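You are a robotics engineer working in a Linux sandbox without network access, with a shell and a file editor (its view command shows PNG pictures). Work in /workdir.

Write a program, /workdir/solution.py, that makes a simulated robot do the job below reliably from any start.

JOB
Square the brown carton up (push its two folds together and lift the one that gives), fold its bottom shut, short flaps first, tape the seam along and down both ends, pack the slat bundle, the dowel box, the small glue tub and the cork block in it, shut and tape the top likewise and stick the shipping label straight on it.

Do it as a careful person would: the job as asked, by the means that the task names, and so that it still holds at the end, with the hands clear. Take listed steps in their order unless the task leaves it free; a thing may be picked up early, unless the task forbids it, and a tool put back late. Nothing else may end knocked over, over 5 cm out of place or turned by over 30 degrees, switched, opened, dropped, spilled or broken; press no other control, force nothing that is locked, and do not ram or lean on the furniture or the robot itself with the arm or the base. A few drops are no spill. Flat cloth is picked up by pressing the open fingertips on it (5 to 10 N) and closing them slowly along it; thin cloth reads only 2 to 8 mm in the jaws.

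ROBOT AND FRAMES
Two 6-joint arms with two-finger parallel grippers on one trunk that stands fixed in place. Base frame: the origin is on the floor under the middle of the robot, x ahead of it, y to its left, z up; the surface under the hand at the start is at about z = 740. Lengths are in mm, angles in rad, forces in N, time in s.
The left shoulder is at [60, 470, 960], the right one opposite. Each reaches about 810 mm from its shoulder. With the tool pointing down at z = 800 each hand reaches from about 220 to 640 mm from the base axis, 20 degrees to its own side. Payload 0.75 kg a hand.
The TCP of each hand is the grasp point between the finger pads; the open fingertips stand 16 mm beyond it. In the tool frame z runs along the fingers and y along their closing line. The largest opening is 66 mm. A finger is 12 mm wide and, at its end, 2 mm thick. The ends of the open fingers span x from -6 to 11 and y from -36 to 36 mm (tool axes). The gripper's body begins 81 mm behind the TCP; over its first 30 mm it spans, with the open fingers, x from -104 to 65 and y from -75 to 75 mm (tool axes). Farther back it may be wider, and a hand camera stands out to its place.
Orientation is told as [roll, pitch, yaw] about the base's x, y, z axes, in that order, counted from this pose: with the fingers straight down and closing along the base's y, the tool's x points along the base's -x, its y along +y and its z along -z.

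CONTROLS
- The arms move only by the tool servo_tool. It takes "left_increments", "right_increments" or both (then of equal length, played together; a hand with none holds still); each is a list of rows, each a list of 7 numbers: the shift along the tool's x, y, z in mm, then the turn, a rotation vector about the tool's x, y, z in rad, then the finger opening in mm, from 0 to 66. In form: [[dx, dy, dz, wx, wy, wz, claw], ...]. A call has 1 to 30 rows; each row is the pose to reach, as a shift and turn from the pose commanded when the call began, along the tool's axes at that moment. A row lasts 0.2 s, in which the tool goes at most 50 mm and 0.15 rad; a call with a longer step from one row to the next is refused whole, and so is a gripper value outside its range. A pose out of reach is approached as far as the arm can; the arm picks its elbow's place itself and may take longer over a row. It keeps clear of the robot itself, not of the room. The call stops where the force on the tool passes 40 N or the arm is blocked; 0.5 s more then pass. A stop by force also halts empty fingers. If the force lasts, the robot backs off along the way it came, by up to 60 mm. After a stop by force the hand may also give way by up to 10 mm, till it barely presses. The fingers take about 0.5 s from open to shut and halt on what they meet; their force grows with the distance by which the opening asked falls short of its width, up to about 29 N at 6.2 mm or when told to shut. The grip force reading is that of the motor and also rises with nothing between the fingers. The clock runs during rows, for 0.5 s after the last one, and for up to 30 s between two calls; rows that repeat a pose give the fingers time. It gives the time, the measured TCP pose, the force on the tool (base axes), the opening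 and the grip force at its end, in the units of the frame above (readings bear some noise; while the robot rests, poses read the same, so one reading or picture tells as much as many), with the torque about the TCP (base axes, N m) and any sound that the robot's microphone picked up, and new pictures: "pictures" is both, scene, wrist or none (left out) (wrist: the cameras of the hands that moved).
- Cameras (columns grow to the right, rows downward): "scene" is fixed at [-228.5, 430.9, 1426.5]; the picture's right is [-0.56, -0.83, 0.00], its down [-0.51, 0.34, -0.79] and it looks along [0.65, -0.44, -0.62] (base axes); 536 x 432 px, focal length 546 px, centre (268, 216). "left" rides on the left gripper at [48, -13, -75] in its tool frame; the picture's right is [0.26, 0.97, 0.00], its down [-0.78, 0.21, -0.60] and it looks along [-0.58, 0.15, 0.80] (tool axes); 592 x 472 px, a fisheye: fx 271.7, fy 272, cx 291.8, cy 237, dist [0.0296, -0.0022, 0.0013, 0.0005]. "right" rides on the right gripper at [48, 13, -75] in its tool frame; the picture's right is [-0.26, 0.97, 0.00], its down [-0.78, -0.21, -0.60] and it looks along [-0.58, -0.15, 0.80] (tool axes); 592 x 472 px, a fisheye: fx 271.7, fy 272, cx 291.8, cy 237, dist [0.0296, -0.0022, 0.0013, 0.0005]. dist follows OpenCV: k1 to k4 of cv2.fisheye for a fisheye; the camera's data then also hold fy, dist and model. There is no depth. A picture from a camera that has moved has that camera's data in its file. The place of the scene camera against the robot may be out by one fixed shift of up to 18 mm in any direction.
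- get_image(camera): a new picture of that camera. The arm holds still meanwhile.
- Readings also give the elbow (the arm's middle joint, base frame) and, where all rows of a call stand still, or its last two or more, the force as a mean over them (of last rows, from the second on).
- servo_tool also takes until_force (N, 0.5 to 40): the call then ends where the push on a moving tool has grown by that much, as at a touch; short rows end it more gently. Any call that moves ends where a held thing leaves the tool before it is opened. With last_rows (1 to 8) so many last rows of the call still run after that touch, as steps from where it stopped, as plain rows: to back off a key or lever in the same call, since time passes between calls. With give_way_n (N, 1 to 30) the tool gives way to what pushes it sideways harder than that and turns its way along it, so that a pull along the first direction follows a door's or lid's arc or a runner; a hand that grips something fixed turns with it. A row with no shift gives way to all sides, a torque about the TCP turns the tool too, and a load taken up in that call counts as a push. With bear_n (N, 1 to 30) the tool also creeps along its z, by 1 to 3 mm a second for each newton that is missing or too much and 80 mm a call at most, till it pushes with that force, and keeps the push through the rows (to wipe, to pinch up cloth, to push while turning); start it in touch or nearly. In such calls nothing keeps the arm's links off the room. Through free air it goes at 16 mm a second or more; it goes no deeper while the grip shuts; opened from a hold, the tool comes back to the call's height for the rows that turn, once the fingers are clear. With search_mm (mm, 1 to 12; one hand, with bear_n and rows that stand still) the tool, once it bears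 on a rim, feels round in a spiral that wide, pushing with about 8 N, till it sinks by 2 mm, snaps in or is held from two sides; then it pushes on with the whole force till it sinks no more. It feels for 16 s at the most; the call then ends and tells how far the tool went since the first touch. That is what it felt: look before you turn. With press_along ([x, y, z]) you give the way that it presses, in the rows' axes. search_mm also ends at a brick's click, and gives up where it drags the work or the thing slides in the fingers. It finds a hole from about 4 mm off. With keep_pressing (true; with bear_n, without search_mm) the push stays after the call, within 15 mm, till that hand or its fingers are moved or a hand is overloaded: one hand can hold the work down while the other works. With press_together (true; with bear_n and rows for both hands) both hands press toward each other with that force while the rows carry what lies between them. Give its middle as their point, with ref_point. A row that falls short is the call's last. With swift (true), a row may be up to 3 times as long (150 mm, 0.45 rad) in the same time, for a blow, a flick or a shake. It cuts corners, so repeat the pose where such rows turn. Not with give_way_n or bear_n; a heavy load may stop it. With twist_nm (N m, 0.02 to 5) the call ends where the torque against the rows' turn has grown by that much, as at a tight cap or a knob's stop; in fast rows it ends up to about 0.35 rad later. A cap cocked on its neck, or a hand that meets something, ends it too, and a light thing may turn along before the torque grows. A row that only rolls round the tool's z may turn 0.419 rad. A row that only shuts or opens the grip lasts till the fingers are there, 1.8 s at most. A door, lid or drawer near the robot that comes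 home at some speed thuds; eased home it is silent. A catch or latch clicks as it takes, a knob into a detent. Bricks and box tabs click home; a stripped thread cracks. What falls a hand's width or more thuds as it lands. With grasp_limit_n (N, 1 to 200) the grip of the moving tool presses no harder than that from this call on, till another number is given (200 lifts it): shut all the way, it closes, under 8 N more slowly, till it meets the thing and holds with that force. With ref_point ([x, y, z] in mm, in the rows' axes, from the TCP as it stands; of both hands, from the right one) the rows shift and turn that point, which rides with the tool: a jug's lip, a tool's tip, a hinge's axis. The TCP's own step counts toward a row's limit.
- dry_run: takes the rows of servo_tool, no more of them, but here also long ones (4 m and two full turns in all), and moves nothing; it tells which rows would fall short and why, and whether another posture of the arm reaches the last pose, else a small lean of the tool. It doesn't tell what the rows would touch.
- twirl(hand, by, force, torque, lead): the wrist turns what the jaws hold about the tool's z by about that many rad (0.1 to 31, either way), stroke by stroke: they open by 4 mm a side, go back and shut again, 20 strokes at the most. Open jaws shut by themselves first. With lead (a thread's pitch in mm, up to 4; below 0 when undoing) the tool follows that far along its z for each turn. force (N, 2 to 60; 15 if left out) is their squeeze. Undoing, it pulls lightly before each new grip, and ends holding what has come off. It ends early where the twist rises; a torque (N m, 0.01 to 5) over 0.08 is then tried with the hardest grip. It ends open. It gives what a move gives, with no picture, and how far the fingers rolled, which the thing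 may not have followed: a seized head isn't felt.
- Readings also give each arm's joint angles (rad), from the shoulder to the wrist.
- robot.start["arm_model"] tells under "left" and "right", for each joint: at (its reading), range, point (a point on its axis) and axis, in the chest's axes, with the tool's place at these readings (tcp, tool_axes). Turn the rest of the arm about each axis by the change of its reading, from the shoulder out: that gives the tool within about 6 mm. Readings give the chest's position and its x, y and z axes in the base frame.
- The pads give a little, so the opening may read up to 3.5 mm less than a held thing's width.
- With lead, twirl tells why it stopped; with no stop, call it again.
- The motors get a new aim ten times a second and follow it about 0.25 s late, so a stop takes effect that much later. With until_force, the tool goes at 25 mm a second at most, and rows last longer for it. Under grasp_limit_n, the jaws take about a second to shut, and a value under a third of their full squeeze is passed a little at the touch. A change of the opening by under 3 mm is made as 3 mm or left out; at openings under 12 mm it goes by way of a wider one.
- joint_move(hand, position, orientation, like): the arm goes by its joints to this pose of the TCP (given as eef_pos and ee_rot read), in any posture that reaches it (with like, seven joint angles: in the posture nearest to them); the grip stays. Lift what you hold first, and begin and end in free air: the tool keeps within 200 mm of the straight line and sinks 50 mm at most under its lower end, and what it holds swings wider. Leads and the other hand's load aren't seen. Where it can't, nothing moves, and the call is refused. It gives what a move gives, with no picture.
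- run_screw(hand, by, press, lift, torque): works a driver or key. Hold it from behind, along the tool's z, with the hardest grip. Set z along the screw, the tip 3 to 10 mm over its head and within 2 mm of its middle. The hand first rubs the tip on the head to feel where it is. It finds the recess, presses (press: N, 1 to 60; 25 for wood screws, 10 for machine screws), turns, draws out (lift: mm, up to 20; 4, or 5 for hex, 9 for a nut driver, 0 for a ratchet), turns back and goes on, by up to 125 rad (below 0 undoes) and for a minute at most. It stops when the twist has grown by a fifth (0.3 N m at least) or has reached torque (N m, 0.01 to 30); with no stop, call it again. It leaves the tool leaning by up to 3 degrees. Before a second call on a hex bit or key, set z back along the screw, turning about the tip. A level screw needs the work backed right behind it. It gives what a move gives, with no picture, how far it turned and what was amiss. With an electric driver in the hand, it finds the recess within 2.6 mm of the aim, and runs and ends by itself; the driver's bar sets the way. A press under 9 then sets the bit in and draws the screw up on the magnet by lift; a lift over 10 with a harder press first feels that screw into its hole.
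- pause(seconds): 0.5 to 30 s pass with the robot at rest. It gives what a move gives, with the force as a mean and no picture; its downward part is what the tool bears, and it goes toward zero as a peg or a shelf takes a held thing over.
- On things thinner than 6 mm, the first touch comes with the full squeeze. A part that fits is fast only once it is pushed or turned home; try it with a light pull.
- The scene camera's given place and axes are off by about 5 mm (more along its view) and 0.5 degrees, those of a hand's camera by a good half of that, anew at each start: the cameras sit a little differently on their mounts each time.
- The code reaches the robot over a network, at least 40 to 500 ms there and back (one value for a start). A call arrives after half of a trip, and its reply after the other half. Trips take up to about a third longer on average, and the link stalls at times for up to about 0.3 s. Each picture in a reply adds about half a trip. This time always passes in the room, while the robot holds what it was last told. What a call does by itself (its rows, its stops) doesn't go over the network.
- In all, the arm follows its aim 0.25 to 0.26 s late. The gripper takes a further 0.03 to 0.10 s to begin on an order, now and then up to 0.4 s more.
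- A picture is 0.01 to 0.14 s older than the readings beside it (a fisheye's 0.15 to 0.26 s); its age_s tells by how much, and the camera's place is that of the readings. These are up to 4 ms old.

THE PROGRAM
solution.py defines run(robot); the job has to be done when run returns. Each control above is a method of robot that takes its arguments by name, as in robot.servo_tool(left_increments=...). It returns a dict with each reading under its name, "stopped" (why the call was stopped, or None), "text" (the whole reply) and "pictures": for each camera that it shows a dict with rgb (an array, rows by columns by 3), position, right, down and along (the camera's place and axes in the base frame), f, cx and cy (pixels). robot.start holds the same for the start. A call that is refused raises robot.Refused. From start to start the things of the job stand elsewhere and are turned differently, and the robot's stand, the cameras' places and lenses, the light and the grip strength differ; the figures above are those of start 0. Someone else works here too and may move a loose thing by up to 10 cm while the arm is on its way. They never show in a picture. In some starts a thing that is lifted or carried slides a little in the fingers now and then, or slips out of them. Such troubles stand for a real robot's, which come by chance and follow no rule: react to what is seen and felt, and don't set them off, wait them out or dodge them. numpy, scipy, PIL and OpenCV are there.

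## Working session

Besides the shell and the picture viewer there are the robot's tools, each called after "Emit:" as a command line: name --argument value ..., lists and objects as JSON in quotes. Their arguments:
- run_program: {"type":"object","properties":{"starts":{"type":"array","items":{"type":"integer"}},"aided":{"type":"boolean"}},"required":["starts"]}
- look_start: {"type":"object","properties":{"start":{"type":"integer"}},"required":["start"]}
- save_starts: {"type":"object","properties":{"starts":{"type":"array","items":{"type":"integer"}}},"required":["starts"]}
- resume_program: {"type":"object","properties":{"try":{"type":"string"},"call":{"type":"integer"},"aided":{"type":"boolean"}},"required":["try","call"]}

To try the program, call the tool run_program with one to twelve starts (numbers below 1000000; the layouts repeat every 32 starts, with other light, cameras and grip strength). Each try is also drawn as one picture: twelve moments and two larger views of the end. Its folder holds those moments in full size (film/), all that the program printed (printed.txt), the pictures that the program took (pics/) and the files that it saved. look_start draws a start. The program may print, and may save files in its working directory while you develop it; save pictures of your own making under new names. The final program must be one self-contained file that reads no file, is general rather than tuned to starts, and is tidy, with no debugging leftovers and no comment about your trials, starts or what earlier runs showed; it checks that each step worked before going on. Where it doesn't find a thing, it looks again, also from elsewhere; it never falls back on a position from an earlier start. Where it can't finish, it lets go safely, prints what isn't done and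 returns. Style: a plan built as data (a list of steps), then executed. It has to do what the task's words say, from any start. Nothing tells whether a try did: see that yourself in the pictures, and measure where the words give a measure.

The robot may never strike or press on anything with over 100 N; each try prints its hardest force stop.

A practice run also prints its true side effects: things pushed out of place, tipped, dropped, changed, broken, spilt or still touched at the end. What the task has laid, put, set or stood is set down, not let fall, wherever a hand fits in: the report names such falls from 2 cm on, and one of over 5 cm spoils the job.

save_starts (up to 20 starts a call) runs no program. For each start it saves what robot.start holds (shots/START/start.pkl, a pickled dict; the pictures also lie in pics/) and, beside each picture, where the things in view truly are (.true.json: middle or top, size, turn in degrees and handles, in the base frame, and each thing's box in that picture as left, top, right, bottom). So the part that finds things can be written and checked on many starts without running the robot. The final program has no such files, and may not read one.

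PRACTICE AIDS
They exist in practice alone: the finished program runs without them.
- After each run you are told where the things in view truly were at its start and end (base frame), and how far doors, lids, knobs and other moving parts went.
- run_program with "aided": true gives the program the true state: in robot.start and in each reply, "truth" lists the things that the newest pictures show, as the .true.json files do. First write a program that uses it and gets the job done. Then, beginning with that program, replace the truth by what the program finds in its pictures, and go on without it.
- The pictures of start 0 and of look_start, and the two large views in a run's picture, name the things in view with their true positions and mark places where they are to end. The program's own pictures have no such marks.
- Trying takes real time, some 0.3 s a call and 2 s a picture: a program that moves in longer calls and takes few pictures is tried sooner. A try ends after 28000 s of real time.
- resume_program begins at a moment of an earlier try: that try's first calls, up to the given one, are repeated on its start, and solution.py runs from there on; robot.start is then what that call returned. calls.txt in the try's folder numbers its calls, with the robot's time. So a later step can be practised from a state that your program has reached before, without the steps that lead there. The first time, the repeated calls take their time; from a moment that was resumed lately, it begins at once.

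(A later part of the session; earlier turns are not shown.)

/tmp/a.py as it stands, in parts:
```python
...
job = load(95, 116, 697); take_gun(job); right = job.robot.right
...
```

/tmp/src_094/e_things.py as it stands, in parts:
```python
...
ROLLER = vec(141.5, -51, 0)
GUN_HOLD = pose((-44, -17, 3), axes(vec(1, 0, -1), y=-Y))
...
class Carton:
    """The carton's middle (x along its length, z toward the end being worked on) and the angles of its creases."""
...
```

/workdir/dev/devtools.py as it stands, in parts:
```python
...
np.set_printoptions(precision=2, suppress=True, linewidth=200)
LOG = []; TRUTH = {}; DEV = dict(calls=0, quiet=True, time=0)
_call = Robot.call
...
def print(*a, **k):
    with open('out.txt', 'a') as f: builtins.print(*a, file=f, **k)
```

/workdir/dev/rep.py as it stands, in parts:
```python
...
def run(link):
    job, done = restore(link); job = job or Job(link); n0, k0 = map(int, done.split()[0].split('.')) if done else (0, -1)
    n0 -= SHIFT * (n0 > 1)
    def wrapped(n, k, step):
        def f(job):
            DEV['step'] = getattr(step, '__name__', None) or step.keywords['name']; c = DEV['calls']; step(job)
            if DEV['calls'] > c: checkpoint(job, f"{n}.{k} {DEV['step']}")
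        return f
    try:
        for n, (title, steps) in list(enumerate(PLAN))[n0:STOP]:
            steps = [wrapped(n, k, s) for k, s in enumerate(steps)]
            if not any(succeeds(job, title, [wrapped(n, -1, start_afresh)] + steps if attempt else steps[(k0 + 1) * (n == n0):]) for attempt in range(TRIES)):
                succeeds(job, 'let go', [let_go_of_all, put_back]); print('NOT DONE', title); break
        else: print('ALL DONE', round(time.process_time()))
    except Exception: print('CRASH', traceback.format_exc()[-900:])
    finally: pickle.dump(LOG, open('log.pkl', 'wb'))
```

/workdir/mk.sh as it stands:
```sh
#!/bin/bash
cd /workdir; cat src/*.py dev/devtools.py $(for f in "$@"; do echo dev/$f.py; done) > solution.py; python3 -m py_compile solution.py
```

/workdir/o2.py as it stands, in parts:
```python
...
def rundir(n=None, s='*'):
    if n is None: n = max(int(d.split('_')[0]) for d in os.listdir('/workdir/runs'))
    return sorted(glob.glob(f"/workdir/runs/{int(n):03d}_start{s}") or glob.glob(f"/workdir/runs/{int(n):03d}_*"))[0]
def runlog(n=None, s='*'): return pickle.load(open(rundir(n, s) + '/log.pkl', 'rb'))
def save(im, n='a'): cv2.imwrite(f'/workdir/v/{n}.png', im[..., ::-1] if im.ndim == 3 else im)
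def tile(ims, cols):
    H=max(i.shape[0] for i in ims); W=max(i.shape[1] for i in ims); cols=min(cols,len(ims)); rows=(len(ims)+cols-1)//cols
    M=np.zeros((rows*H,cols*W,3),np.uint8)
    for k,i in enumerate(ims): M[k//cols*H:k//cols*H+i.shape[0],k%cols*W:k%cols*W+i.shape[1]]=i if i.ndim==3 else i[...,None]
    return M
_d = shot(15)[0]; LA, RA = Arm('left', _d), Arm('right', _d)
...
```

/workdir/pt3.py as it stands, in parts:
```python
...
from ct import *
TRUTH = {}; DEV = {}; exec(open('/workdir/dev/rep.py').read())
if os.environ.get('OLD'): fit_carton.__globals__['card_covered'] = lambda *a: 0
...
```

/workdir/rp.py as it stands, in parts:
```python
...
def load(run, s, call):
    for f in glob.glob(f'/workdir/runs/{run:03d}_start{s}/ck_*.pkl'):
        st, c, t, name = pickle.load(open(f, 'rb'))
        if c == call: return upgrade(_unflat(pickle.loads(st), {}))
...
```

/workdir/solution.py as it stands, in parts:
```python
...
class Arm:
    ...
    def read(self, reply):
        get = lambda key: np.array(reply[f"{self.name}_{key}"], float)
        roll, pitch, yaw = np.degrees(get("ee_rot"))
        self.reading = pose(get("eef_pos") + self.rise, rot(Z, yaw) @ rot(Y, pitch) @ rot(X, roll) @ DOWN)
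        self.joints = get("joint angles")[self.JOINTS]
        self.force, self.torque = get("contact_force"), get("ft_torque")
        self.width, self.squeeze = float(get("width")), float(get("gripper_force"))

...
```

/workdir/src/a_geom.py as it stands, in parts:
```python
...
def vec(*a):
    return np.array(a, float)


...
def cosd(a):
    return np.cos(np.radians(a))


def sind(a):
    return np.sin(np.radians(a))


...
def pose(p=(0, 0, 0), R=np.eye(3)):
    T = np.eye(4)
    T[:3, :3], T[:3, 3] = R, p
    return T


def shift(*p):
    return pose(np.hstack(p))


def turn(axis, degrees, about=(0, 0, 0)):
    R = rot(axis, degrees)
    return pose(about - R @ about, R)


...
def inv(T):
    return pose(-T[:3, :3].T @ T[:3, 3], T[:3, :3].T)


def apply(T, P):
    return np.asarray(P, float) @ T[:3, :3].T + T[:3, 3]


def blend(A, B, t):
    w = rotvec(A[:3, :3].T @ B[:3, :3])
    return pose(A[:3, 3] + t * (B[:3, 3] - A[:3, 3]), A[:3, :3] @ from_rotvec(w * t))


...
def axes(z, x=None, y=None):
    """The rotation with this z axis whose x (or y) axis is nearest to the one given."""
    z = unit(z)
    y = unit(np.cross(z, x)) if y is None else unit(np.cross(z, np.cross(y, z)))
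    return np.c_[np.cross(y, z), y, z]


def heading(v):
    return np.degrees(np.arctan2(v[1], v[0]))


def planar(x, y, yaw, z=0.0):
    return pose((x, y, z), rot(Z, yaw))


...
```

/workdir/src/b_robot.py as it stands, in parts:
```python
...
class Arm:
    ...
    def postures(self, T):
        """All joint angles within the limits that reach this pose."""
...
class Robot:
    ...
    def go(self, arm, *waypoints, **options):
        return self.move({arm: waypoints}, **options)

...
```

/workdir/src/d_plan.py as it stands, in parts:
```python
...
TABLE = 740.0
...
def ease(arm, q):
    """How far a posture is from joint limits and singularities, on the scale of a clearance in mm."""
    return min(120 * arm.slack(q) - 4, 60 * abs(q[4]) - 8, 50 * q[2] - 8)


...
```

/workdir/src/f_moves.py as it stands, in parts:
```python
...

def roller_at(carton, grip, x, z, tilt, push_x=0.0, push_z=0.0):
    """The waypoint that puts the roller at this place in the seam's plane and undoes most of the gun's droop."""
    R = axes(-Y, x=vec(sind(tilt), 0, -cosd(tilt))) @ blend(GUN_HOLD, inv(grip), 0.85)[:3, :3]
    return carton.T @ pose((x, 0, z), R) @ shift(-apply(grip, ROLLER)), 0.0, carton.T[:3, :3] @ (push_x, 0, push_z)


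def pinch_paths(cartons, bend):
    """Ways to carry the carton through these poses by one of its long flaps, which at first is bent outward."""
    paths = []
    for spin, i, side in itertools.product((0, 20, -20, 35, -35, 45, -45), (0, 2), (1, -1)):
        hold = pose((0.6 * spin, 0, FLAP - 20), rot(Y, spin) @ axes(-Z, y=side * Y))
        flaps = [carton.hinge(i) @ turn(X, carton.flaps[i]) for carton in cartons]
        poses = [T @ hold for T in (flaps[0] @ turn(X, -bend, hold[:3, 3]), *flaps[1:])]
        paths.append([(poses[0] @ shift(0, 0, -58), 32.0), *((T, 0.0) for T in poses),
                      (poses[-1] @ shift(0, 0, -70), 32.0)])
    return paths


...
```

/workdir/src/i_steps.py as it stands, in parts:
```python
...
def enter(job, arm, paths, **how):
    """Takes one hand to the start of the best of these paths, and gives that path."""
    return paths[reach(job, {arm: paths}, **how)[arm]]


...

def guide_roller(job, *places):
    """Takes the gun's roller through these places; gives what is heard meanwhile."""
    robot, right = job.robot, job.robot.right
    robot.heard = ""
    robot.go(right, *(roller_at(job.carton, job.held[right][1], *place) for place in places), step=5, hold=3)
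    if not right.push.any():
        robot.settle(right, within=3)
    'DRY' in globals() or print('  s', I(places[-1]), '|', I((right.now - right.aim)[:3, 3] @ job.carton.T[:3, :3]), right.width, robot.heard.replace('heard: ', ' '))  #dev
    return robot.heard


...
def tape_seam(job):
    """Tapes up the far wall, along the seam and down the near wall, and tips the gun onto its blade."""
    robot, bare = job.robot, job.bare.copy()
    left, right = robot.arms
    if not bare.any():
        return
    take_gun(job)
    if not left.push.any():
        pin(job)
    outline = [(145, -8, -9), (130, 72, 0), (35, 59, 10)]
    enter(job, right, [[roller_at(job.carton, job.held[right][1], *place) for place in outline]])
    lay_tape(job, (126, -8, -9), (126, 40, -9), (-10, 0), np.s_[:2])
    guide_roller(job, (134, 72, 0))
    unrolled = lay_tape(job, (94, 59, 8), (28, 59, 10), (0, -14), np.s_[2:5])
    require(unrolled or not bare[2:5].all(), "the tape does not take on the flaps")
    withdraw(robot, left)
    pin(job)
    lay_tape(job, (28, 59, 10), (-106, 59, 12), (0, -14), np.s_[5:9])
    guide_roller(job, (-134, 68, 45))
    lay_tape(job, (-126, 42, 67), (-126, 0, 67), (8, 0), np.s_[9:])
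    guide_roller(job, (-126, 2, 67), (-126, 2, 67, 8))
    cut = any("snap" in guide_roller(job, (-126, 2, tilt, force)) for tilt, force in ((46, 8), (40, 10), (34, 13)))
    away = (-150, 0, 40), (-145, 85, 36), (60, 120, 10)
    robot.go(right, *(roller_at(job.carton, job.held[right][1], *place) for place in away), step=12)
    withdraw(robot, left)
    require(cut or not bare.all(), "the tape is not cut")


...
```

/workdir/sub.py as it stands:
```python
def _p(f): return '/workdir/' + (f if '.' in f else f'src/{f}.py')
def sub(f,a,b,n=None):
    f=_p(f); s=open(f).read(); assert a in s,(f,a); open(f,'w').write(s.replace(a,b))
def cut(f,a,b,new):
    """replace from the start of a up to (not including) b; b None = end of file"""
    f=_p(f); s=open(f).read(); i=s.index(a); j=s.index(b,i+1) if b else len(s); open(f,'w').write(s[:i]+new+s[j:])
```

```bash
cd /workdir && cat > /tmp/e.py <<'E'
from sub import *
sub('dev/devtools.py', "LOG = []; TRUTH", '''class _Log:
    def append(self, entry):
        if 'DRY' not in globals():
            with open('log.pkl', 'ab') as f: pickle.dump(entry, f)
LOG = _Log(); TRUTH''')
sub('dev/devtools.py', "    finally: pickle.dump(LOG, open('log.pkl', 'wb'))\n", "")
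sub('dev/rep.py', "    finally: pickle.dump(LOG, open('log.pkl', 'wb'))\n", "")
sub('o2.py', "def runlog(n=None, s='*'): return pickle.load(open(rundir(n, s) + '/log.pkl', 'rb'))", '''def runlog(n=None, s='*'):
    out = []
    with open(rundir(n, s) + '/log.pkl', 'rb') as f:
        while True:
            try: e = pickle.load(f)
            except Exception: return out
            out += e if isinstance(e, list) else [e]''')
E
./py /tmp/e.py; ./mk.sh rep y1; cat > /tmp/g.py <<'E'
from o2 import *
for H in (47.5,120.5):
  for W in (planar(407,-67,-40), planar(392,-65,-33), planar(380,-76,-35), planar(428,-87,-40), planar(395,-65,-28)):
    c=Carton(shift(0,0,TABLE+H)@W,90)
    o=[]
    for droop in (0,8,12,16,20,25):
        grip=inv(GUN_HOLD); grip=turn(Y,droop)@grip
        e=[]
        for place in ((145,-8,-9),(126,-8,-9),(28,59,10),(-138,42,67),(-126,0,67),(-126,2,34)):
            T=roller_at(c,grip,*place)[0]
            e.append(max([ease(RA,q) for q in RA.postures(T)],default=-99))
        o.append(f"{droop}:"+','.join(f'{x:.0f}' for x in e))
    print(H,W[:2,3],round(heading(W[:,0])),*o)
T=roller_at(Carton(shift(0,0,TABLE+47.5)@planar(407,-67,-40),90),turn(Y,10)@inv(GUN_HOLD),-138,42,67)[0]
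print(T.round(2),[q.round(2) for q in RA.postures(T)],RA.limits.T)
E
./py /tmp/g.py; grep -h "G#.* gun" runs/09[5-8]_*/out.txt runs/100_*/out.txt | sed 's/.*r \[ *//' | awk '{print int(($2<0?-$2:$2)/2)*2}' | sort -n | uniq -c | tr '\n' ' '
```

```text
47.5 [407. -67.] -40 0:34,31,24,24,20,52 8:28,26,13,33,28,46 12:27,24,7,37,31,43 16:26,24,1,40,34,41 20:26,24,-4,43,36,40 25:27,25,-4,47,39,39
47.5 [392. -65.] -33 0:40,37,23,45,39,46 8:35,32,12,52,44,40 12:33,31,6,54,47,38 16:32,30,2,57,49,36 20:32,30,-2,59,50,36 25:32,31,0,59,52,35
47.5 [380. -76.] -35 0:37,34,22,43,37,48 8:32,30,11,50,43,43 12:31,29,5,52,45,41 16:30,28,-0,55,47,40 20:30,29,-5,57,49,39 25:32,30,-1,60,51,38
47.5 [428. -87.] -40 0:37,35,23,36,30,48 8:32,29,12,43,37,42 12:30,28,6,46,39,40 16:29,27,1,49,42,38 20:29,27,-4,51,44,37 25:30,28,-3,54,46,36
47.5 [395. -65.] -28 0:46,43,23,59,51,40 8:40,38,14,64,56,35 12:39,36,10,64,57,33 16:37,35,7,61,59,32 20:37,35,5,59,60,31 25:37,35,7,57,58,32
120.5 [407. -67.] -40 0:43,41,38,31,34,58 8:36,33,26,42,43,50 12:33,30,21,46,47,47 16:30,28,15,50,50,44 20:28,26,9,53,53,41 25:27,25,2,57,57,38
120.5 [392. -65.] -33 0:49,47,37,50,55,52 8:42,39,26,57,61,44 12:39,37,20,60,64,41 16:36,34,15,63,63,38 20:35,32,10,62,61,36 25:33,31,4,58,58,33
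120.5 [380. -76.] -35 0:46,44,36,48,53,55 8:39,37,25,56,59,48 12:37,34,20,59,62,44 16:34,32,14,62,65,42 20:33,31,9,64,63,39 25:32,30,2,61,60,37
120.5 [428. -87.] -40 0:46,44,37,42,45,55 8:39,37,26,50,53,47 12:36,34,20,54,56,44 16:34,31,15,57,59,41 20:32,29,9,60,61,38 25:30,28,3,59,59,35
120.5 [395. -65.] -28 0:48,52,37,62,66,46 8:48,45,27,67,65,39 12:45,43,22,64,63,35 16:42,40,18,61,60,32 20:40,38,14,58,58,30 25:39,37,10,55,55,28
[[  0.18  -0.3    0.94 181.84]
 [ -0.93   0.25   0.26 124.35]
 [ -0.31  -0.92  -0.23 933.28]
 [  0.     0.     0.     1.  ]] [array([ 1.69,  0.89,  1.09, -1.41,  1.34,  0.71]), array([ 1.69,  0.89,  1.09,  1.73, -1.34, -2.43])] [[-3.05 -1.82  0.03 -3.05 -1.83 -3.05]
 [ 3.05  1.22  3.11  3.05  2.2   3.05]]
    242 0      55 2      34 4      31 6      29 8      80 10      38 12       5 14       5 16 
```

```bash
cd /workdir && sed -i 's/grip=turn(Y,droop)@grip/grip=turn(Y,-droop)@grip/; s/turn(Y,10)@inv/turn(Y,-10)@inv/' /tmp/g.py && ./py /tmp/g.py
```

```text
47.5 [407. -67.] -40 0:34,31,24,24,20,52 8:41,39,35,11,10,59 12:45,43,40,-1,2,56 16:49,47,46,-99,-99,53 20:54,52,51,-99,-99,50 25:52,55,58,-99,-99,45
47.5 [392. -65.] -33 0:40,37,23,45,39,46 8:46,44,33,38,33,52 12:50,48,39,34,29,56 16:54,52,44,29,25,60 20:51,54,49,23,20,61 25:47,50,56,15,14,58
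47.5 [380. -76.] -35 0:37,34,22,43,37,48 8:43,41,33,35,31,55 12:47,45,38,31,27,58 16:51,49,43,26,22,62 20:55,53,48,20,17,61 25:54,58,55,10,10,58
47.5 [428. -87.] -40 0:37,35,23,36,30,48 8:44,42,34,26,23,55 12:48,46,39,21,18,59 16:52,50,45,14,12,59 20:52,55,50,4,6,55 25:48,51,57,-99,-99,51
47.5 [395. -65.] -28 0:46,43,23,59,51,40 8:51,50,34,53,46,46 12:48,52,39,50,44,50 16:45,49,44,46,41,54 20:41,46,49,43,37,58 25:37,42,55,37,33,63
120.5 [407. -67.] -40 0:43,41,38,31,34,58 8:52,50,49,16,22,52 12:53,54,54,-99,13,48 16:50,53,55,-99,-99,44 20:46,49,51,-99,-99,40 25:42,45,47,-99,-99,34
120.5 [392. -65.] -33 0:49,47,37,50,55,52 8:50,54,48,42,47,60 12:47,51,53,38,43,59 16:44,47,57,33,38,56 20:40,44,53,27,33,53 25:34,39,49,17,25,49
120.5 [380. -76.] -35 0:46,44,36,48,53,55 8:54,52,47,40,45,63 12:55,56,52,35,40,60 16:52,55,57,30,35,56 20:48,52,58,23,30,53 25:44,48,54,10,21,49
120.5 [428. -87.] -40 0:46,44,37,42,45,55 8:52,53,48,32,36,57 12:49,52,54,26,31,54 16:45,49,55,17,24,50 20:41,45,51,-99,16,47 25:36,40,47,-99,-99,42
120.5 [395. -65.] -28 0:48,52,37,62,66,46 8:41,46,48,55,60,54 12:37,42,53,52,57,58 16:33,38,56,48,54,63 20:28,34,52,45,50,61 25:20,28,48,39,46,57
[[ -0.1   -0.3    0.95 175.71]
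 [ -0.97   0.25  -0.02 116.82]
 [ -0.23  -0.92  -0.31 933.22]
 [  0.     0.     0.     1.  ]] [array([ 1.7 ,  1.14,  0.55, -1.23,  1.67,  0.41]), array([ 1.7 ,  1.14,  0.55,  1.91, -1.67, -2.74])] [[-3.05 -1.82  0.03 -3.05 -1.83 -3.05]
 [ 3.05  1.22  3.11  3.05  2.2   3.05]]
```

```bash
cd /workdir && cat > /tmp/e.py <<'E'
from sub import *
cut('f_moves', 'def roller_at', 'def pinch_paths', '''def roller_at(carton, grip, undone, x, z, tilt, push_x=0.0, push_z=0.0):
    """The waypoint that puts the roller at this place in the seam's plane, with a share of the gun's droop undone."""
    R = axes(-Y, x=vec(sind(tilt), 0, -cosd(tilt))) @ blend(GUN_HOLD, inv(grip), undone)[:3, :3]
    return carton.T @ pose((x, 0, z), R) @ shift(-apply(grip, ROLLER)), 0.0, carton.T[:3, :3] @ (push_x, 0, push_z)


''')
sub('i_steps', 'def guide_roller', '''def roller_path(job, *places):
    """The waypoints for these places of the roller; they undo as much of the gun's droop as the arm's reach allows."""
    right = job.robot.right
    for undone in (0.85, 0.6, 0.3, 0.0):
        path = [roller_at(job.carton, job.held[right][1], undone, *place) for place in places]
        if all(any(ease(right, q) > 3 for q in right.postures(T)) for T, _, _ in path):
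            break
    return path


def guide_roller''')
sub('i_steps', "robot.go(right, *(roller_at(job.carton, job.held[right][1], *place) for place in places), step=5, hold=3)", "robot.go(right, *roller_path(job, *places), step=5, hold=3)")
sub('i_steps', '''    outline = [(145, -8, -9), (130, 72, 0), (35, 59, 10)]
    enter(job, right, [[roller_at(job.carton, job.held[right][1], *place) for place in outline]])
''', '''    enter(job, right, [roller_path(job, (145, -8, -9), (130, 72, 0), (35, 59, 10))])
''')
sub('i_steps', '''    away = (-150, 0, 40), (-145, 85, 36), (60, 120, 10)
    robot.go(right, *(roller_at(job.carton, job.held[right][1], *place) for place in away), step=12)
''', '''    robot.go(right, *roller_path(job, (-150, 0, 40), (-145, 85, 36), (60, 120, 10)), step=12)
''')
E
./py /tmp/e.py; ./mk.sh rep y1; cat src/c_view.py; sed -n 141,281p src/g_sight.py
```

```text
# ---------------------------------------------------------------- cameras

def camera_pose(picture):
    R = np.c_[picture["right"], picture["down"], picture["along"]]
    return pose(picture["position"], from_rotvec(rotvec(R)))


class View:
    """A picture together with its camera's lens and pose."""

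    def __init__(self, picture, T, arm=None, reading=None):
        self.rgb, self.T, self.arm = np.asarray(picture["rgb"], np.uint8), T, arm
        self.focal = vec(picture["f"], picture.get("fy", picture["f"]))
        self.centre = vec(picture["cx"], picture["cy"]) - 0.5
        self.fisheye = np.r_[picture["dist"][::-1], 1] if picture.get("model") == "fisheye" else None
        self.reading, self.joints = reading, arm and arm.joints
        self.robot_balls = self.shades = self.colours = None

    @property
    def eye(self):
        return self.T[:3, 3]

    def project(self, P):
        q = (np.asarray(P, float) - self.eye) @ self.T[:3, :3]
        if self.fisheye is None:
            scale = 1 / np.maximum(q[..., 2], 1e-3)
        else:
            r = norm(q[..., :2]) + 1e-9
            angle = np.arctan2(r, q[..., 2])
            scale = angle * np.polyval(self.fisheye, angle ** 2) / r
        return self.centre + self.focal * q[..., :2] * scale[..., None]

    def frames(self, P):
        uv = self.project(P)
        return (uv > 3).all(-1) & (uv + 4 < self.rgb.shape[1::-1]).all(-1) & (norm(uv - self.centre) < 1.15 * self.focal[0])

    def past_robot(self, P):
        """By how much the lines of sight to these points miss the robot and what it holds."""
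        centres, radii, sight = self.robot_balls[:, :3] - self.eye, self.robot_balls[:, 3], P - self.eye
        nearest = np.clip(sight @ centres.T / norm(sight)[:, None] ** 2, 0, 1)[..., None] * sight[:, None]
        return (norm(nearest - centres) - radii)[:, norm(centres) > radii + 15].min(1)

    def own_rays(self, uv):
        xy = (np.asarray(uv, float) - self.centre) / self.focal
        r = norm(xy)[..., None] + 1e-9
        angle = np.arctan(r)
        if self.fisheye is not None:
            for _ in range(8):
                angle = r / np.polyval(self.fisheye, angle ** 2)
        return np.concatenate([xy / r * np.sin(angle), np.cos(angle)], -1)

    def rays(self, uv):
        return self.own_rays(uv) @ self.T[:3, :3].T

    def on_plane(self, uv, z):
        v = self.rays(uv)
        return self.eye + v * ((z - self.eye[2]) / v[..., 2])[..., None]

    def features(self):
        """Rays (camera axes) and descriptors of corners away from the dark robot."""
        dark = (cv2.GaussianBlur(self.rgb, (0, 0), 1).max(2) < 70).astype(np.uint8)
        dark = cv2.dilate(cv2.morphologyEx(dark, cv2.MORPH_OPEN, np.ones((7, 7))), np.ones((13, 13)))
        sift = cv2.SIFT_create(nfeatures=900, contrastThreshold=0.015)
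        spots, codes = sift.detectAndCompute(cv2.cvtColor(self.rgb, cv2.COLOR_RGB2GRAY), 1 - dark)
        fine = [i for i, spot in enumerate(spots) if spot.size < 9]
        if len(fine) < 2:
            return np.eye(3), np.zeros((3, 128))
        uv = np.array([spots[i].pt for i in fine]) - 0.25
        return self.own_rays(uv), np.sqrt(codes[fine] / codes[fine].sum(1, keepdims=True))


def match_views(views):
    """Pairs of rays that see the same corner, with the numbers of their views."""
    features = [view.features() for view in views]
    pairs = []
    for i, (rays_i, codes_i) in enumerate(features):
        for j, (rays_j, codes_j) in enumerate(features[:i]):
            likeness = codes_i @ codes_j.T
            best = likeness.argmax(1)
            second, first = np.partition(likeness, -2, axis=1)[:, -2:].T
            mutual = likeness.argmax(0)[best] == np.arange(len(best))
            good = mutual & (1 - first < 0.5 * (1 - second)) & (first > 0.93)
            pairs += [(i, j, *a, *b) for a, b in zip(rays_i[good], rays_j[best[good]])]
    pairs = np.reshape(pairs, (-1, 8))
    return pairs[:, 0].astype(int), pairs[:, 1].astype(int), pairs[:, 2:5], pairs[:, 5:]


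def calibrate(robot, views):
    """Finds joint offsets and camera mounts that make the views agree; gives the count of matches."""
    first, second, rays_a, rays_b = match_views(views)
    spread = np.r_[np.tile([1, 1, 1, 3, 2, 3, 2, 2, 4, 0.25, 0.25, 0.25], 2), 12, 12, 12, 0.5, 0.5, 0.5]

    def place(view, x):
        if view.arm is None:
            return robot.scene_pose @ nudge(x[24:])
        y = x[:12] if view.arm is robot.left else x[12:24]
        return view.arm.corrected(view.reading, view.joints, np.radians(y[:6])) @ nudge(y[6:])

    def misses(x):
        T = np.array([place(view, x) for view in views])
        a = np.einsum("nij,nj->ni", T[first, :3, :3], rays_a)
        b = np.einsum("nij,nj->ni", T[second, :3, :3], rays_b)
        base = T[first, :3, 3] - T[second, :3, 3]
        na, nb = np.cross(base, a), np.cross(base, b)
        return 272 * (na * b).sum(1) / np.sqrt((na ** 2 + nb ** 2).sum(1) + 1)

    x = np.zeros(len(spread))
    for scale in (20, 10, 5, 3, 2, 1.2, 0.8, 0.6, 0.5, 0.5, 0.5, 0.5):
        miss = misses(x)
        J = np.array([misses(x + 0.01 * e) - miss for e in np.eye(len(x))]).T / 0.01
        JW = J.T / (scale ** 2 + miss ** 2) / 4
        x -= np.linalg.solve(JW @ J + np.diag(spread ** -2.0), JW @ miss + x / spread ** 2)
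    agreed = abs(misses(x)) < 0.8
    for view, T in [(view, place(view, x)) for view in views]:
        view.T = T
    robot.scene_pose = robot.scene_pose @ nudge(x[24:])
    for arm, y in zip(robot.arms, (x[:12], x[12:24])):
        arm.q = arm.q - arm.offset + np.radians(y[:6])
        arm.offset, arm.mount_error, arm.aim, arm.sent = np.radians(y[:6]), nudge(y[6:]), arm.fk(arm.q), arm.q
    seen = np.bincount(np.r_[first[agreed], second[agreed]], minlength=len(views))
    return min(sum(n for n, view in zip(seen, views) if view.arm is arm) for arm in robot.arms)


    before, peak, after = contrast[:, 1:-3], contrast[:, 2:-2], contrast[:, 3:-1]
    offsets = offsets[:, 3:-3] + step * (after - before) / np.maximum(4 * peak - 2 * before - 2 * after, 1e-3)
    weights = (peak >= np.maximum(before, after)) * peak ** 4 / (peak ** 4 + 10.0 ** 4)
    open_view = (colours > 0) | (view.past_robot(middles) > 10)[:, None, None]
    weights *= among(colours[:, :-6], names).mean(2) * (0.15 + 0.85 * open_view[:, 6:].mean(2))
    weights *= np.exp(-0.5 * offsets ** 2 / (blur ** 2 + step ** 2))
    sure = weights.sum(1)
    shown = open_view[:, 9:18].mean((1, 2)) > 0.7
    return across / np.hypot(blur, step), (weights * offsets).sum(1) / (sure + 1e-6) / np.hypot(blur, step[:, 0]), sure, shown


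def fit(views, model, spread, names, screens, blurs, start=0.0):
    """Moves the boxes that model(x) gives onto the edges in the views; x is expected within spread of zero.

    Gives a score, the share of the edges that were found, and x.
    """
    x, boxes = spread * 0 + start, model(spread * 0)
    local = [edge_pieces(size) for _, size in boxes]
    owner, local = np.repeat(range(len(boxes)), list(map(len, local))), np.concatenate(local)

    def place(x):
        boxes = model(x)
        T = np.array([T for T, _ in boxes])[owner]
        return local @ T[:, :3, :3].transpose(0, 2, 1) + T[:, None, :3, 3], T[:, :3, 3], boxes

    for n, blur in enumerate(blurs):
        pieces, inner, boxes = place(x)
        middles, solids = pieces.mean(1), Solids([*boxes, *screens])
        if n % 4 == 0:
            motion = np.stack([place(x + e)[0].mean(1) - middles for e in np.eye(len(x))], -1)
        A, b, found, missed = np.diag(spread ** -2.0), -x / spread ** 2, 0, 0
        for view in views:
            k = visible(view, middles, solids)
            if k.any():
                across, off, sure, shown = find_edges(view, pieces[k], inner[k], names, blur)
                J = np.einsum("ni,nij->nj", across, motion[k])
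                JW = J.T * sure / (sure + 0.3)
                A, b = A + JW @ J, b + JW @ off
                found, missed = found + np.minimum(sure, 1)[shown].sum(), missed + np.maximum(1 - sure, 0)[shown].sum()
        x = x + 1.2 * np.linalg.solve(A, b)
    return found - missed / 2 - 2 * np.log1p((x / spread) ** 2).sum(), found / (found + missed + 8), x


def colour_misses(views, boxes, names, screens):
    """For each box, how many of its points are seen neither white nor in its own colours, and how many at all."""
    counts, screens = np.zeros((2, len(boxes))), Solids(screens)
    for i, ((T, size), own) in enumerate(zip(boxes, names)):
        shares = [(0.3,) if side == min(size) else (-0.33, 0, 0.33) for side in size]
        points = apply(T, size * list(itertools.product(*shares)))
        for view in views:
            colours = sample(view.colours, view.project(points), cv2.INTER_NEAREST)
            colours = colours[((colours > 0) | (view.past_robot(points) > 10)) & visible(view, points, screens)]
            counts[:, i] += (~among(colours, own + " white")).sum(), len(colours)
    return counts


def card_covered(views, carton):
    """By how many small squares the card outweighs all else that is seen within the carton's outline."""
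    solids, middle, balance = Solids(carton.boxes()), carton.T[:3, 3], 0
    square = ground_grid((0, 0), (230, 230), 7).reshape(-1, 3) * (X + Y)
    for view in views:
        points = apply(pose(middle, axes(view.eye - middle, x=X)), square)
        colours = sample(view.colours, view.project(points), cv2.INTER_NEAREST)
        within = solids.hide(3 * points - 2 * view.eye, view.eye) & view.frames(points) & (colours > 0)
        balance += (2 * among(colours[within], CARD) - 1).sum()
    return balance


def best(fits):
    return max(fits, key=lambda result: result[0], default=(0, 0, None))


def fit_thing(views, name, T, spread, screens=()):
    """The score, the share of edges found and the pose of the thing's best match near T."""
    def model(x):
        return [(T @ nudge(x) @ shift(*middle), vec(*size)) for _, middle, size in LOOKS[name][1]]

    names = [own for own, _, _ in LOOKS[name][1]]
    score, share, x = fit(views, model, spread, " ".join(names), screens, (6, 5, 4, 3, 2, 1.5, 1.2, 1.2))
    steep = [view for view in views if unit(view.eye - T[:3, 3]) @ T[:3, 2] > 0.55]
    wrong, seen = colour_misses(steep, model(x), names, screens)
    likely = (wrong < 0.7 * seen + 1).all() and Solids(screens).distances(apply(T, [x[:3]]))[0] > 4
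    return score if likely else min(score, 0), share * likely, T @ nudge(x)


def fit_held_gun(view, tool, grip):
    """Likewise for the gun in the hand, by the outline of its red disc in the upper half of that hand's picture."""
    def misses(x, rays):
        disc = inv(tool @ nudge(x) @ grip @ shift(35, 8, 26.5))
        eye, ways = apply(disc, view.eye), rays @ disc[:3, :3].T
        far = -eye[2] / ways[:, 2]
        return np.r_[(norm(eye + ways * far[:, None]) - 36.5) * 120 / abs(far), x / (10, 1.5, 10, 2, 10, 2)]

    fits = []
    for outline in cv2.findContours(np.uint8(among(view.colours, "red")), cv2.RETR_EXTERNAL, cv2.CHAIN_APPROX_NONE)[0]:
        rays = view.rays(outline[::5, 0])
        rays = rays[view.frames(view.eye + rays)]
        if len(rays) > 30 and outline[..., 1].max() < view.centre[1]:
            found = least_squares(misses, np.zeros(6), loss="soft_l1", args=[rays], max_nfev=30)
            agreed = abs(found.fun[:len(rays)]) < 1.2
            fits.append((agreed.sum(), 2 * agreed.mean() - 1, tool @ nudge(found.x) @ grip))
    return best(fits)


def fit_carton(views, carton, spread, screens=()):
    """Likewise for the carton; the spread is that of its place (3), attitude (3), corner and upper flaps (4)."""
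    def varied(x):
        T = shift(carton.T[:3, 3]) @ nudge(x) @ pose(R=carton.T[:3, :3])
        return Carton(T, carton.corner + x[6], carton.flaps + np.r_[x[7:], np.zeros(4)])

    def fits(starts, blurs):
        for start in starts:
            score, share, x = fit(views, lambda x: varied(x).boxes(), spread, CARD, screens, blurs, start)
            wrong, _ = colour_misses(views, varied(x).boxes(), itertools.repeat(CARD), screens)
            yield score - 2 * wrong.sum(), share, x

    coarse, fine, each = (9, 7, 5, 4, 3, 2, 1.5, 1.5), (5, 3, 2, 1.5), np.eye(len(spread))
    match = best(fits([0], coarse))
    for i in np.flatnonzero(spread[:7] > 5):
        if match[1] < 0.55:
            match = best([match, *fits([match[2] + k * spread * each[i] for k in (-1.2, 1.2)], coarse)])
    for i in 7 + np.flatnonzero(spread[7:] > 5):
        changes = np.linspace(0, 90, 6) - carton.flaps[i - 7]
        starts = [match[2] + (change - match[2][i]) * each[i] for change in changes if abs(change) < 2.5 * spread[i]]
        match = best([match, *fits(starts, fine)])
    return *match[:2], varied(match[2])


def tape_contrast(views, carton):
    """For each place of the tape's track, how much more orange it is than the card on either side of it."""
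    points = apply(carton.T, [[(x, y, z) for y in (-54, -44, 44, 54, -10, 0, 10)] for x, z, _ in TAPE_TRACK])
    contrast, solids = np.zeros(len(points)), Solids(carton.boxes())
    for view in views:
        uv = view.project(points)
        orange, shown = sample(view.shades, uv)[..., :2].sum(2), sample(view.colours, uv, cv2.INTER_NEAREST) > 0
        shown &= visible(view, points.reshape(-1, 3), solids).reshape(shown.shape)
        for i in np.flatnonzero(shown[:, :4].any(1) & shown[:, 4:].any(1)):
            card, tape = (np.median(orange[i, side][shown[i, side]]) for side in (slice(4), slice(4, 7)))
            contrast[i] = max(contrast[i], tape - card)
    return contrast
```

```bash
cd /workdir; ls runs/100_start187/film | head -30
```

```text
00_0s.png
01_771s.png
02_1004s.png
03_1238s.png
04_1453s.png
05_1545s.png
06_1658s.png
07_1720s.png
08_1758s.png
09_1865s.png
10_1893s.png
11_1934s.png
```

View /workdir/runs/100_start187/film.png

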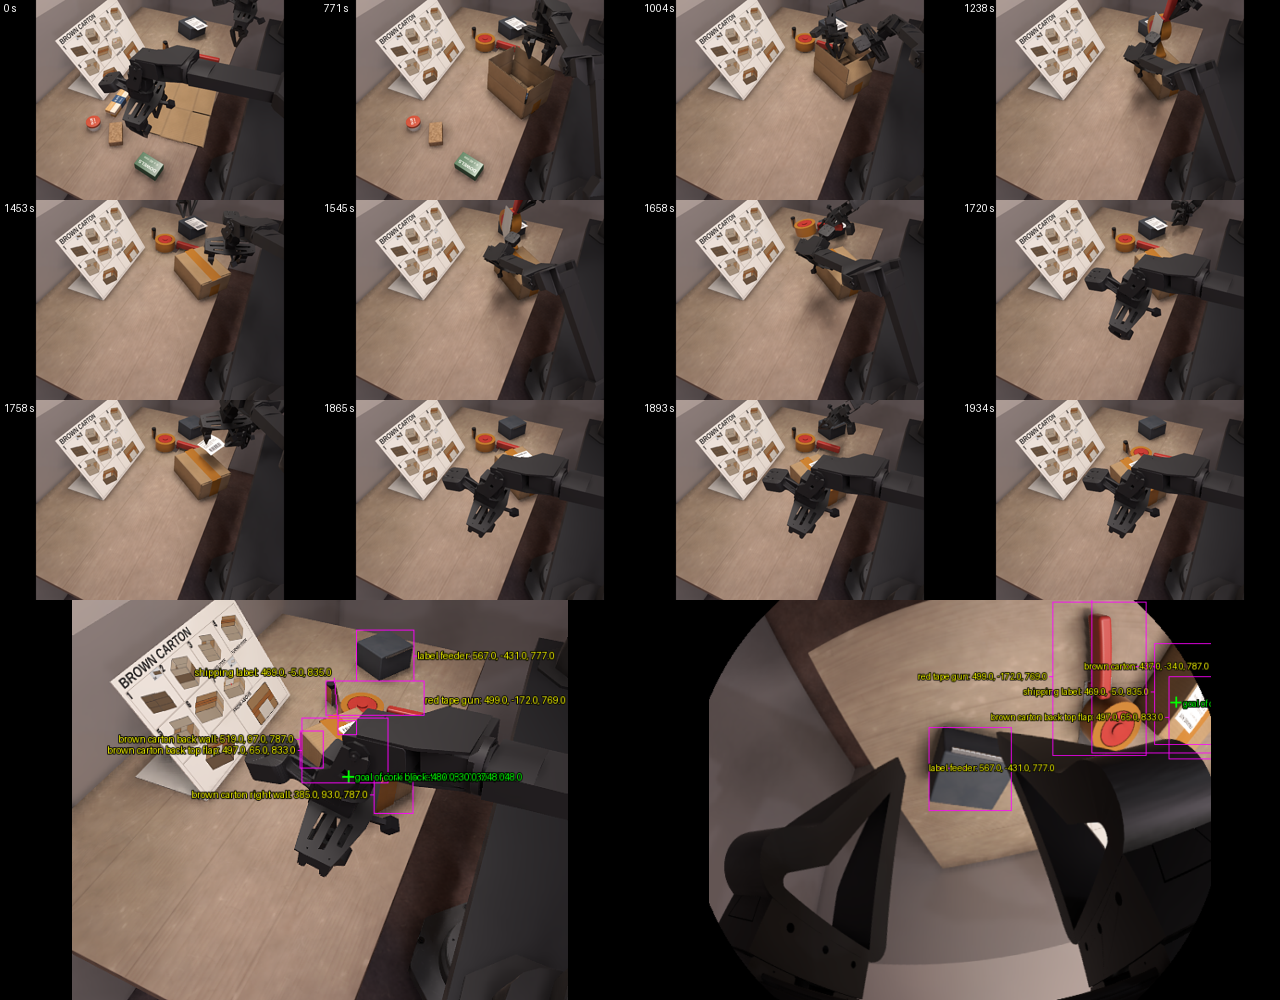

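```bash
cd /workdir && cat > fin.sh <<'E'
#!/bin/bash
# final build: src without the #dev lines
cd /workdir; cat src/*.py | grep -v '#dev$' | python3 -c "
import sys, re
s = re.sub(r'\n{4,}', '\n\n\n', sys.stdin.read()).rstrip() + '\n'
open('solution.py', 'w').write(s)"; python3 -m py_compile solution.py
E
chmod +x fin.sh; ./fin.sh; wc solution.py; awk 'length>120 {print FILENAME":"FNR": "length}' solution.py | wc -l; grep -v '#dev$' -n src/*.py | awk -F: '{l=$0; sub(/^[^:]*:[^:]*:/,"",l); if (length(l)>120) print}'; python3 -m pyflakes solution.py 2>&1 | head; python3 - <<'E'
import ast, re, builtins
s=open('/workdir/solution.py').read(); t=ast.parse(s)
defs=[n.name for n in ast.walk(t) if isinstance(n,(ast.FunctionDef,ast.ClassDef))]+[x.id for n in t.body if isinstance(n,ast.Assign) for tt in n.targets for x in ast.walk(tt) if isinstance(x,ast.Name)]
print('unused',[d for d in defs if len(re.findall(r'\b'+d+r'\b',s))<2])
import symtable
top=symtable.symtable(s,'s','exec'); g={x.get_name() for x in top.get_symbols() if x.is_assigned() or x.is_imported() or x.is_namespace()}
def walk(tb):
    for x in tb.get_symbols():
        if x.is_global() and x.get_name() not in g and not hasattr(builtins,x.get_name()): print('undefined',tb.get_name(),x.get_name())
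    if tb.get_type()=='function':
        for x in tb.get_symbols():
            if x.is_local() and not x.is_referenced() and not x.is_parameter() and x.get_name()!='_' and not any(x.get_name() in [y.get_name() for y in c.get_symbols() if y.is_free()] for c in tb.get_children()): print('unused local',tb.get_name(),x.get_name())
    for c in tb.get_children(): walk(c)
walk(top)
E
```

```text
  2435  14991 114454 solution.py
15
src/c_view.py:35:        return (uv > 3).all(-1) & (uv + 4 < self.rgb.shape[1::-1]).all(-1) & (norm(uv - self.centre) < 1.15 * self.focal[0])
src/f_moves.py:106:                     + [on_high_fold(end, angle, style, 0.1, up) for angle, up in ((104, 0), (95, 2), (88, 20), (84, 70))])
src/f_moves.py:252:    return [[(T @ finger_at((0, y, z), rot(Z, side) @ attitude(0, lean), Y, 0, 9), 0.0, -force * Z) for y, z, force in stops]
src/f_moves.py:270:    return [tip_at((-26 * sind(side), -42 - 11.5 * sind(side) ** 2, 0), rot(Z, -side) @ rot(X, -slope) @ axes(Y, y=up * Z))
src/f_moves.py:285:            for R in (attitude(0, lean, roll) for lean in (8, 30, 45) for roll in (0, 180, -45, 135, -90, 90, 45, -135))]
src/g_sight.py:149:    return across / np.hypot(blur, step), (weights * offsets).sum(1) / (sure + 1e-6) / np.hypot(blur, step[:, 0]), sure, shown
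src/h_state.py:84:            return score + 15 * (carton is expected[0]) + (outline and outline * card_covered(views, found)), share, found
src/i_steps.py:25:            robot.swing({arm: [arm.limited(posture + aside * vec(0, 0, 0, 0, 0, 4), 0.25)] for arm in robot.arms}, hold=3)
src/i_steps.py:249:        return min(margin_of(job, {right: gun_paths(T)}, [carton], "gun", 10) for carton in (job.carton, Carton(at_work(job), 90)))
src/i_steps.py:269:    """Pushes the folds together, with the right fingertip at this height over the table; tells whether they are held."""
src/i_steps.py:276:    require(left.now[2, 3] < low[2, 3] + 5 and right.now[2, 3] < high[2, 3] - 2, "a hand does not get down to the table")
src/i_steps.py:416:            return {arm: spread_paths(carton, i, angles[i // 2]) for arm, i in zip(robot.arms, (0, 2))}, states + states[::-1]
src/i_steps.py:688:        poses = [carton.T, carton.T, blend(shift(0, 0, 40) @ carton.T, air, 0.2), *rolls, shift(0, 0, 50) @ goal, goal, goal]
src/i_steps.py:692:                        for slant in ((0.08, 0.04), (0.12, 0), (0.09, 0.1)) for roll in (90, 105, 120, 75, -90)]}, cartons
src/i_steps.py:697:    robot.move({arm: [path[0], path[1][0], *np.linspace(0 * Z, path[1][2], 8)] for arm, path in paths.items()}, step=6, hold=2)
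python3.13: No module named pyflakes
unused ['run', 'on_plane']
unused local move before
unused local match_views j
unused local choose arm
unused local route stopover
unused local route size
unused local box_balls radius
unused local swivel_paths stops
unused local swivel_paths on_fold
unused local swivel_paths style
unused local squaring_paths style
unused local lever_paths overhang
unused local front_flap_paths R
unused local pin_paths side
unused local gun_paths hold
unused local pinch_paths i
unused local shove_paths spin
unused local shove_paths tilt
unused local shove_paths roll
unused local grasp_paths hold
unused local poke_paths lean
unused local poke_paths side
unused local press_paths R
unused local classify tints
unused local search score
unused local fit_carton each
unused local tape_contrast x
unused local tape_contrast z
unused local observe match
unused local observe size
unused local see_grip score
unused local survey aside
unused local survey posture
unused local approach options
unused local work_room balls
unused local set_down slid
unused local roller_path undone
```

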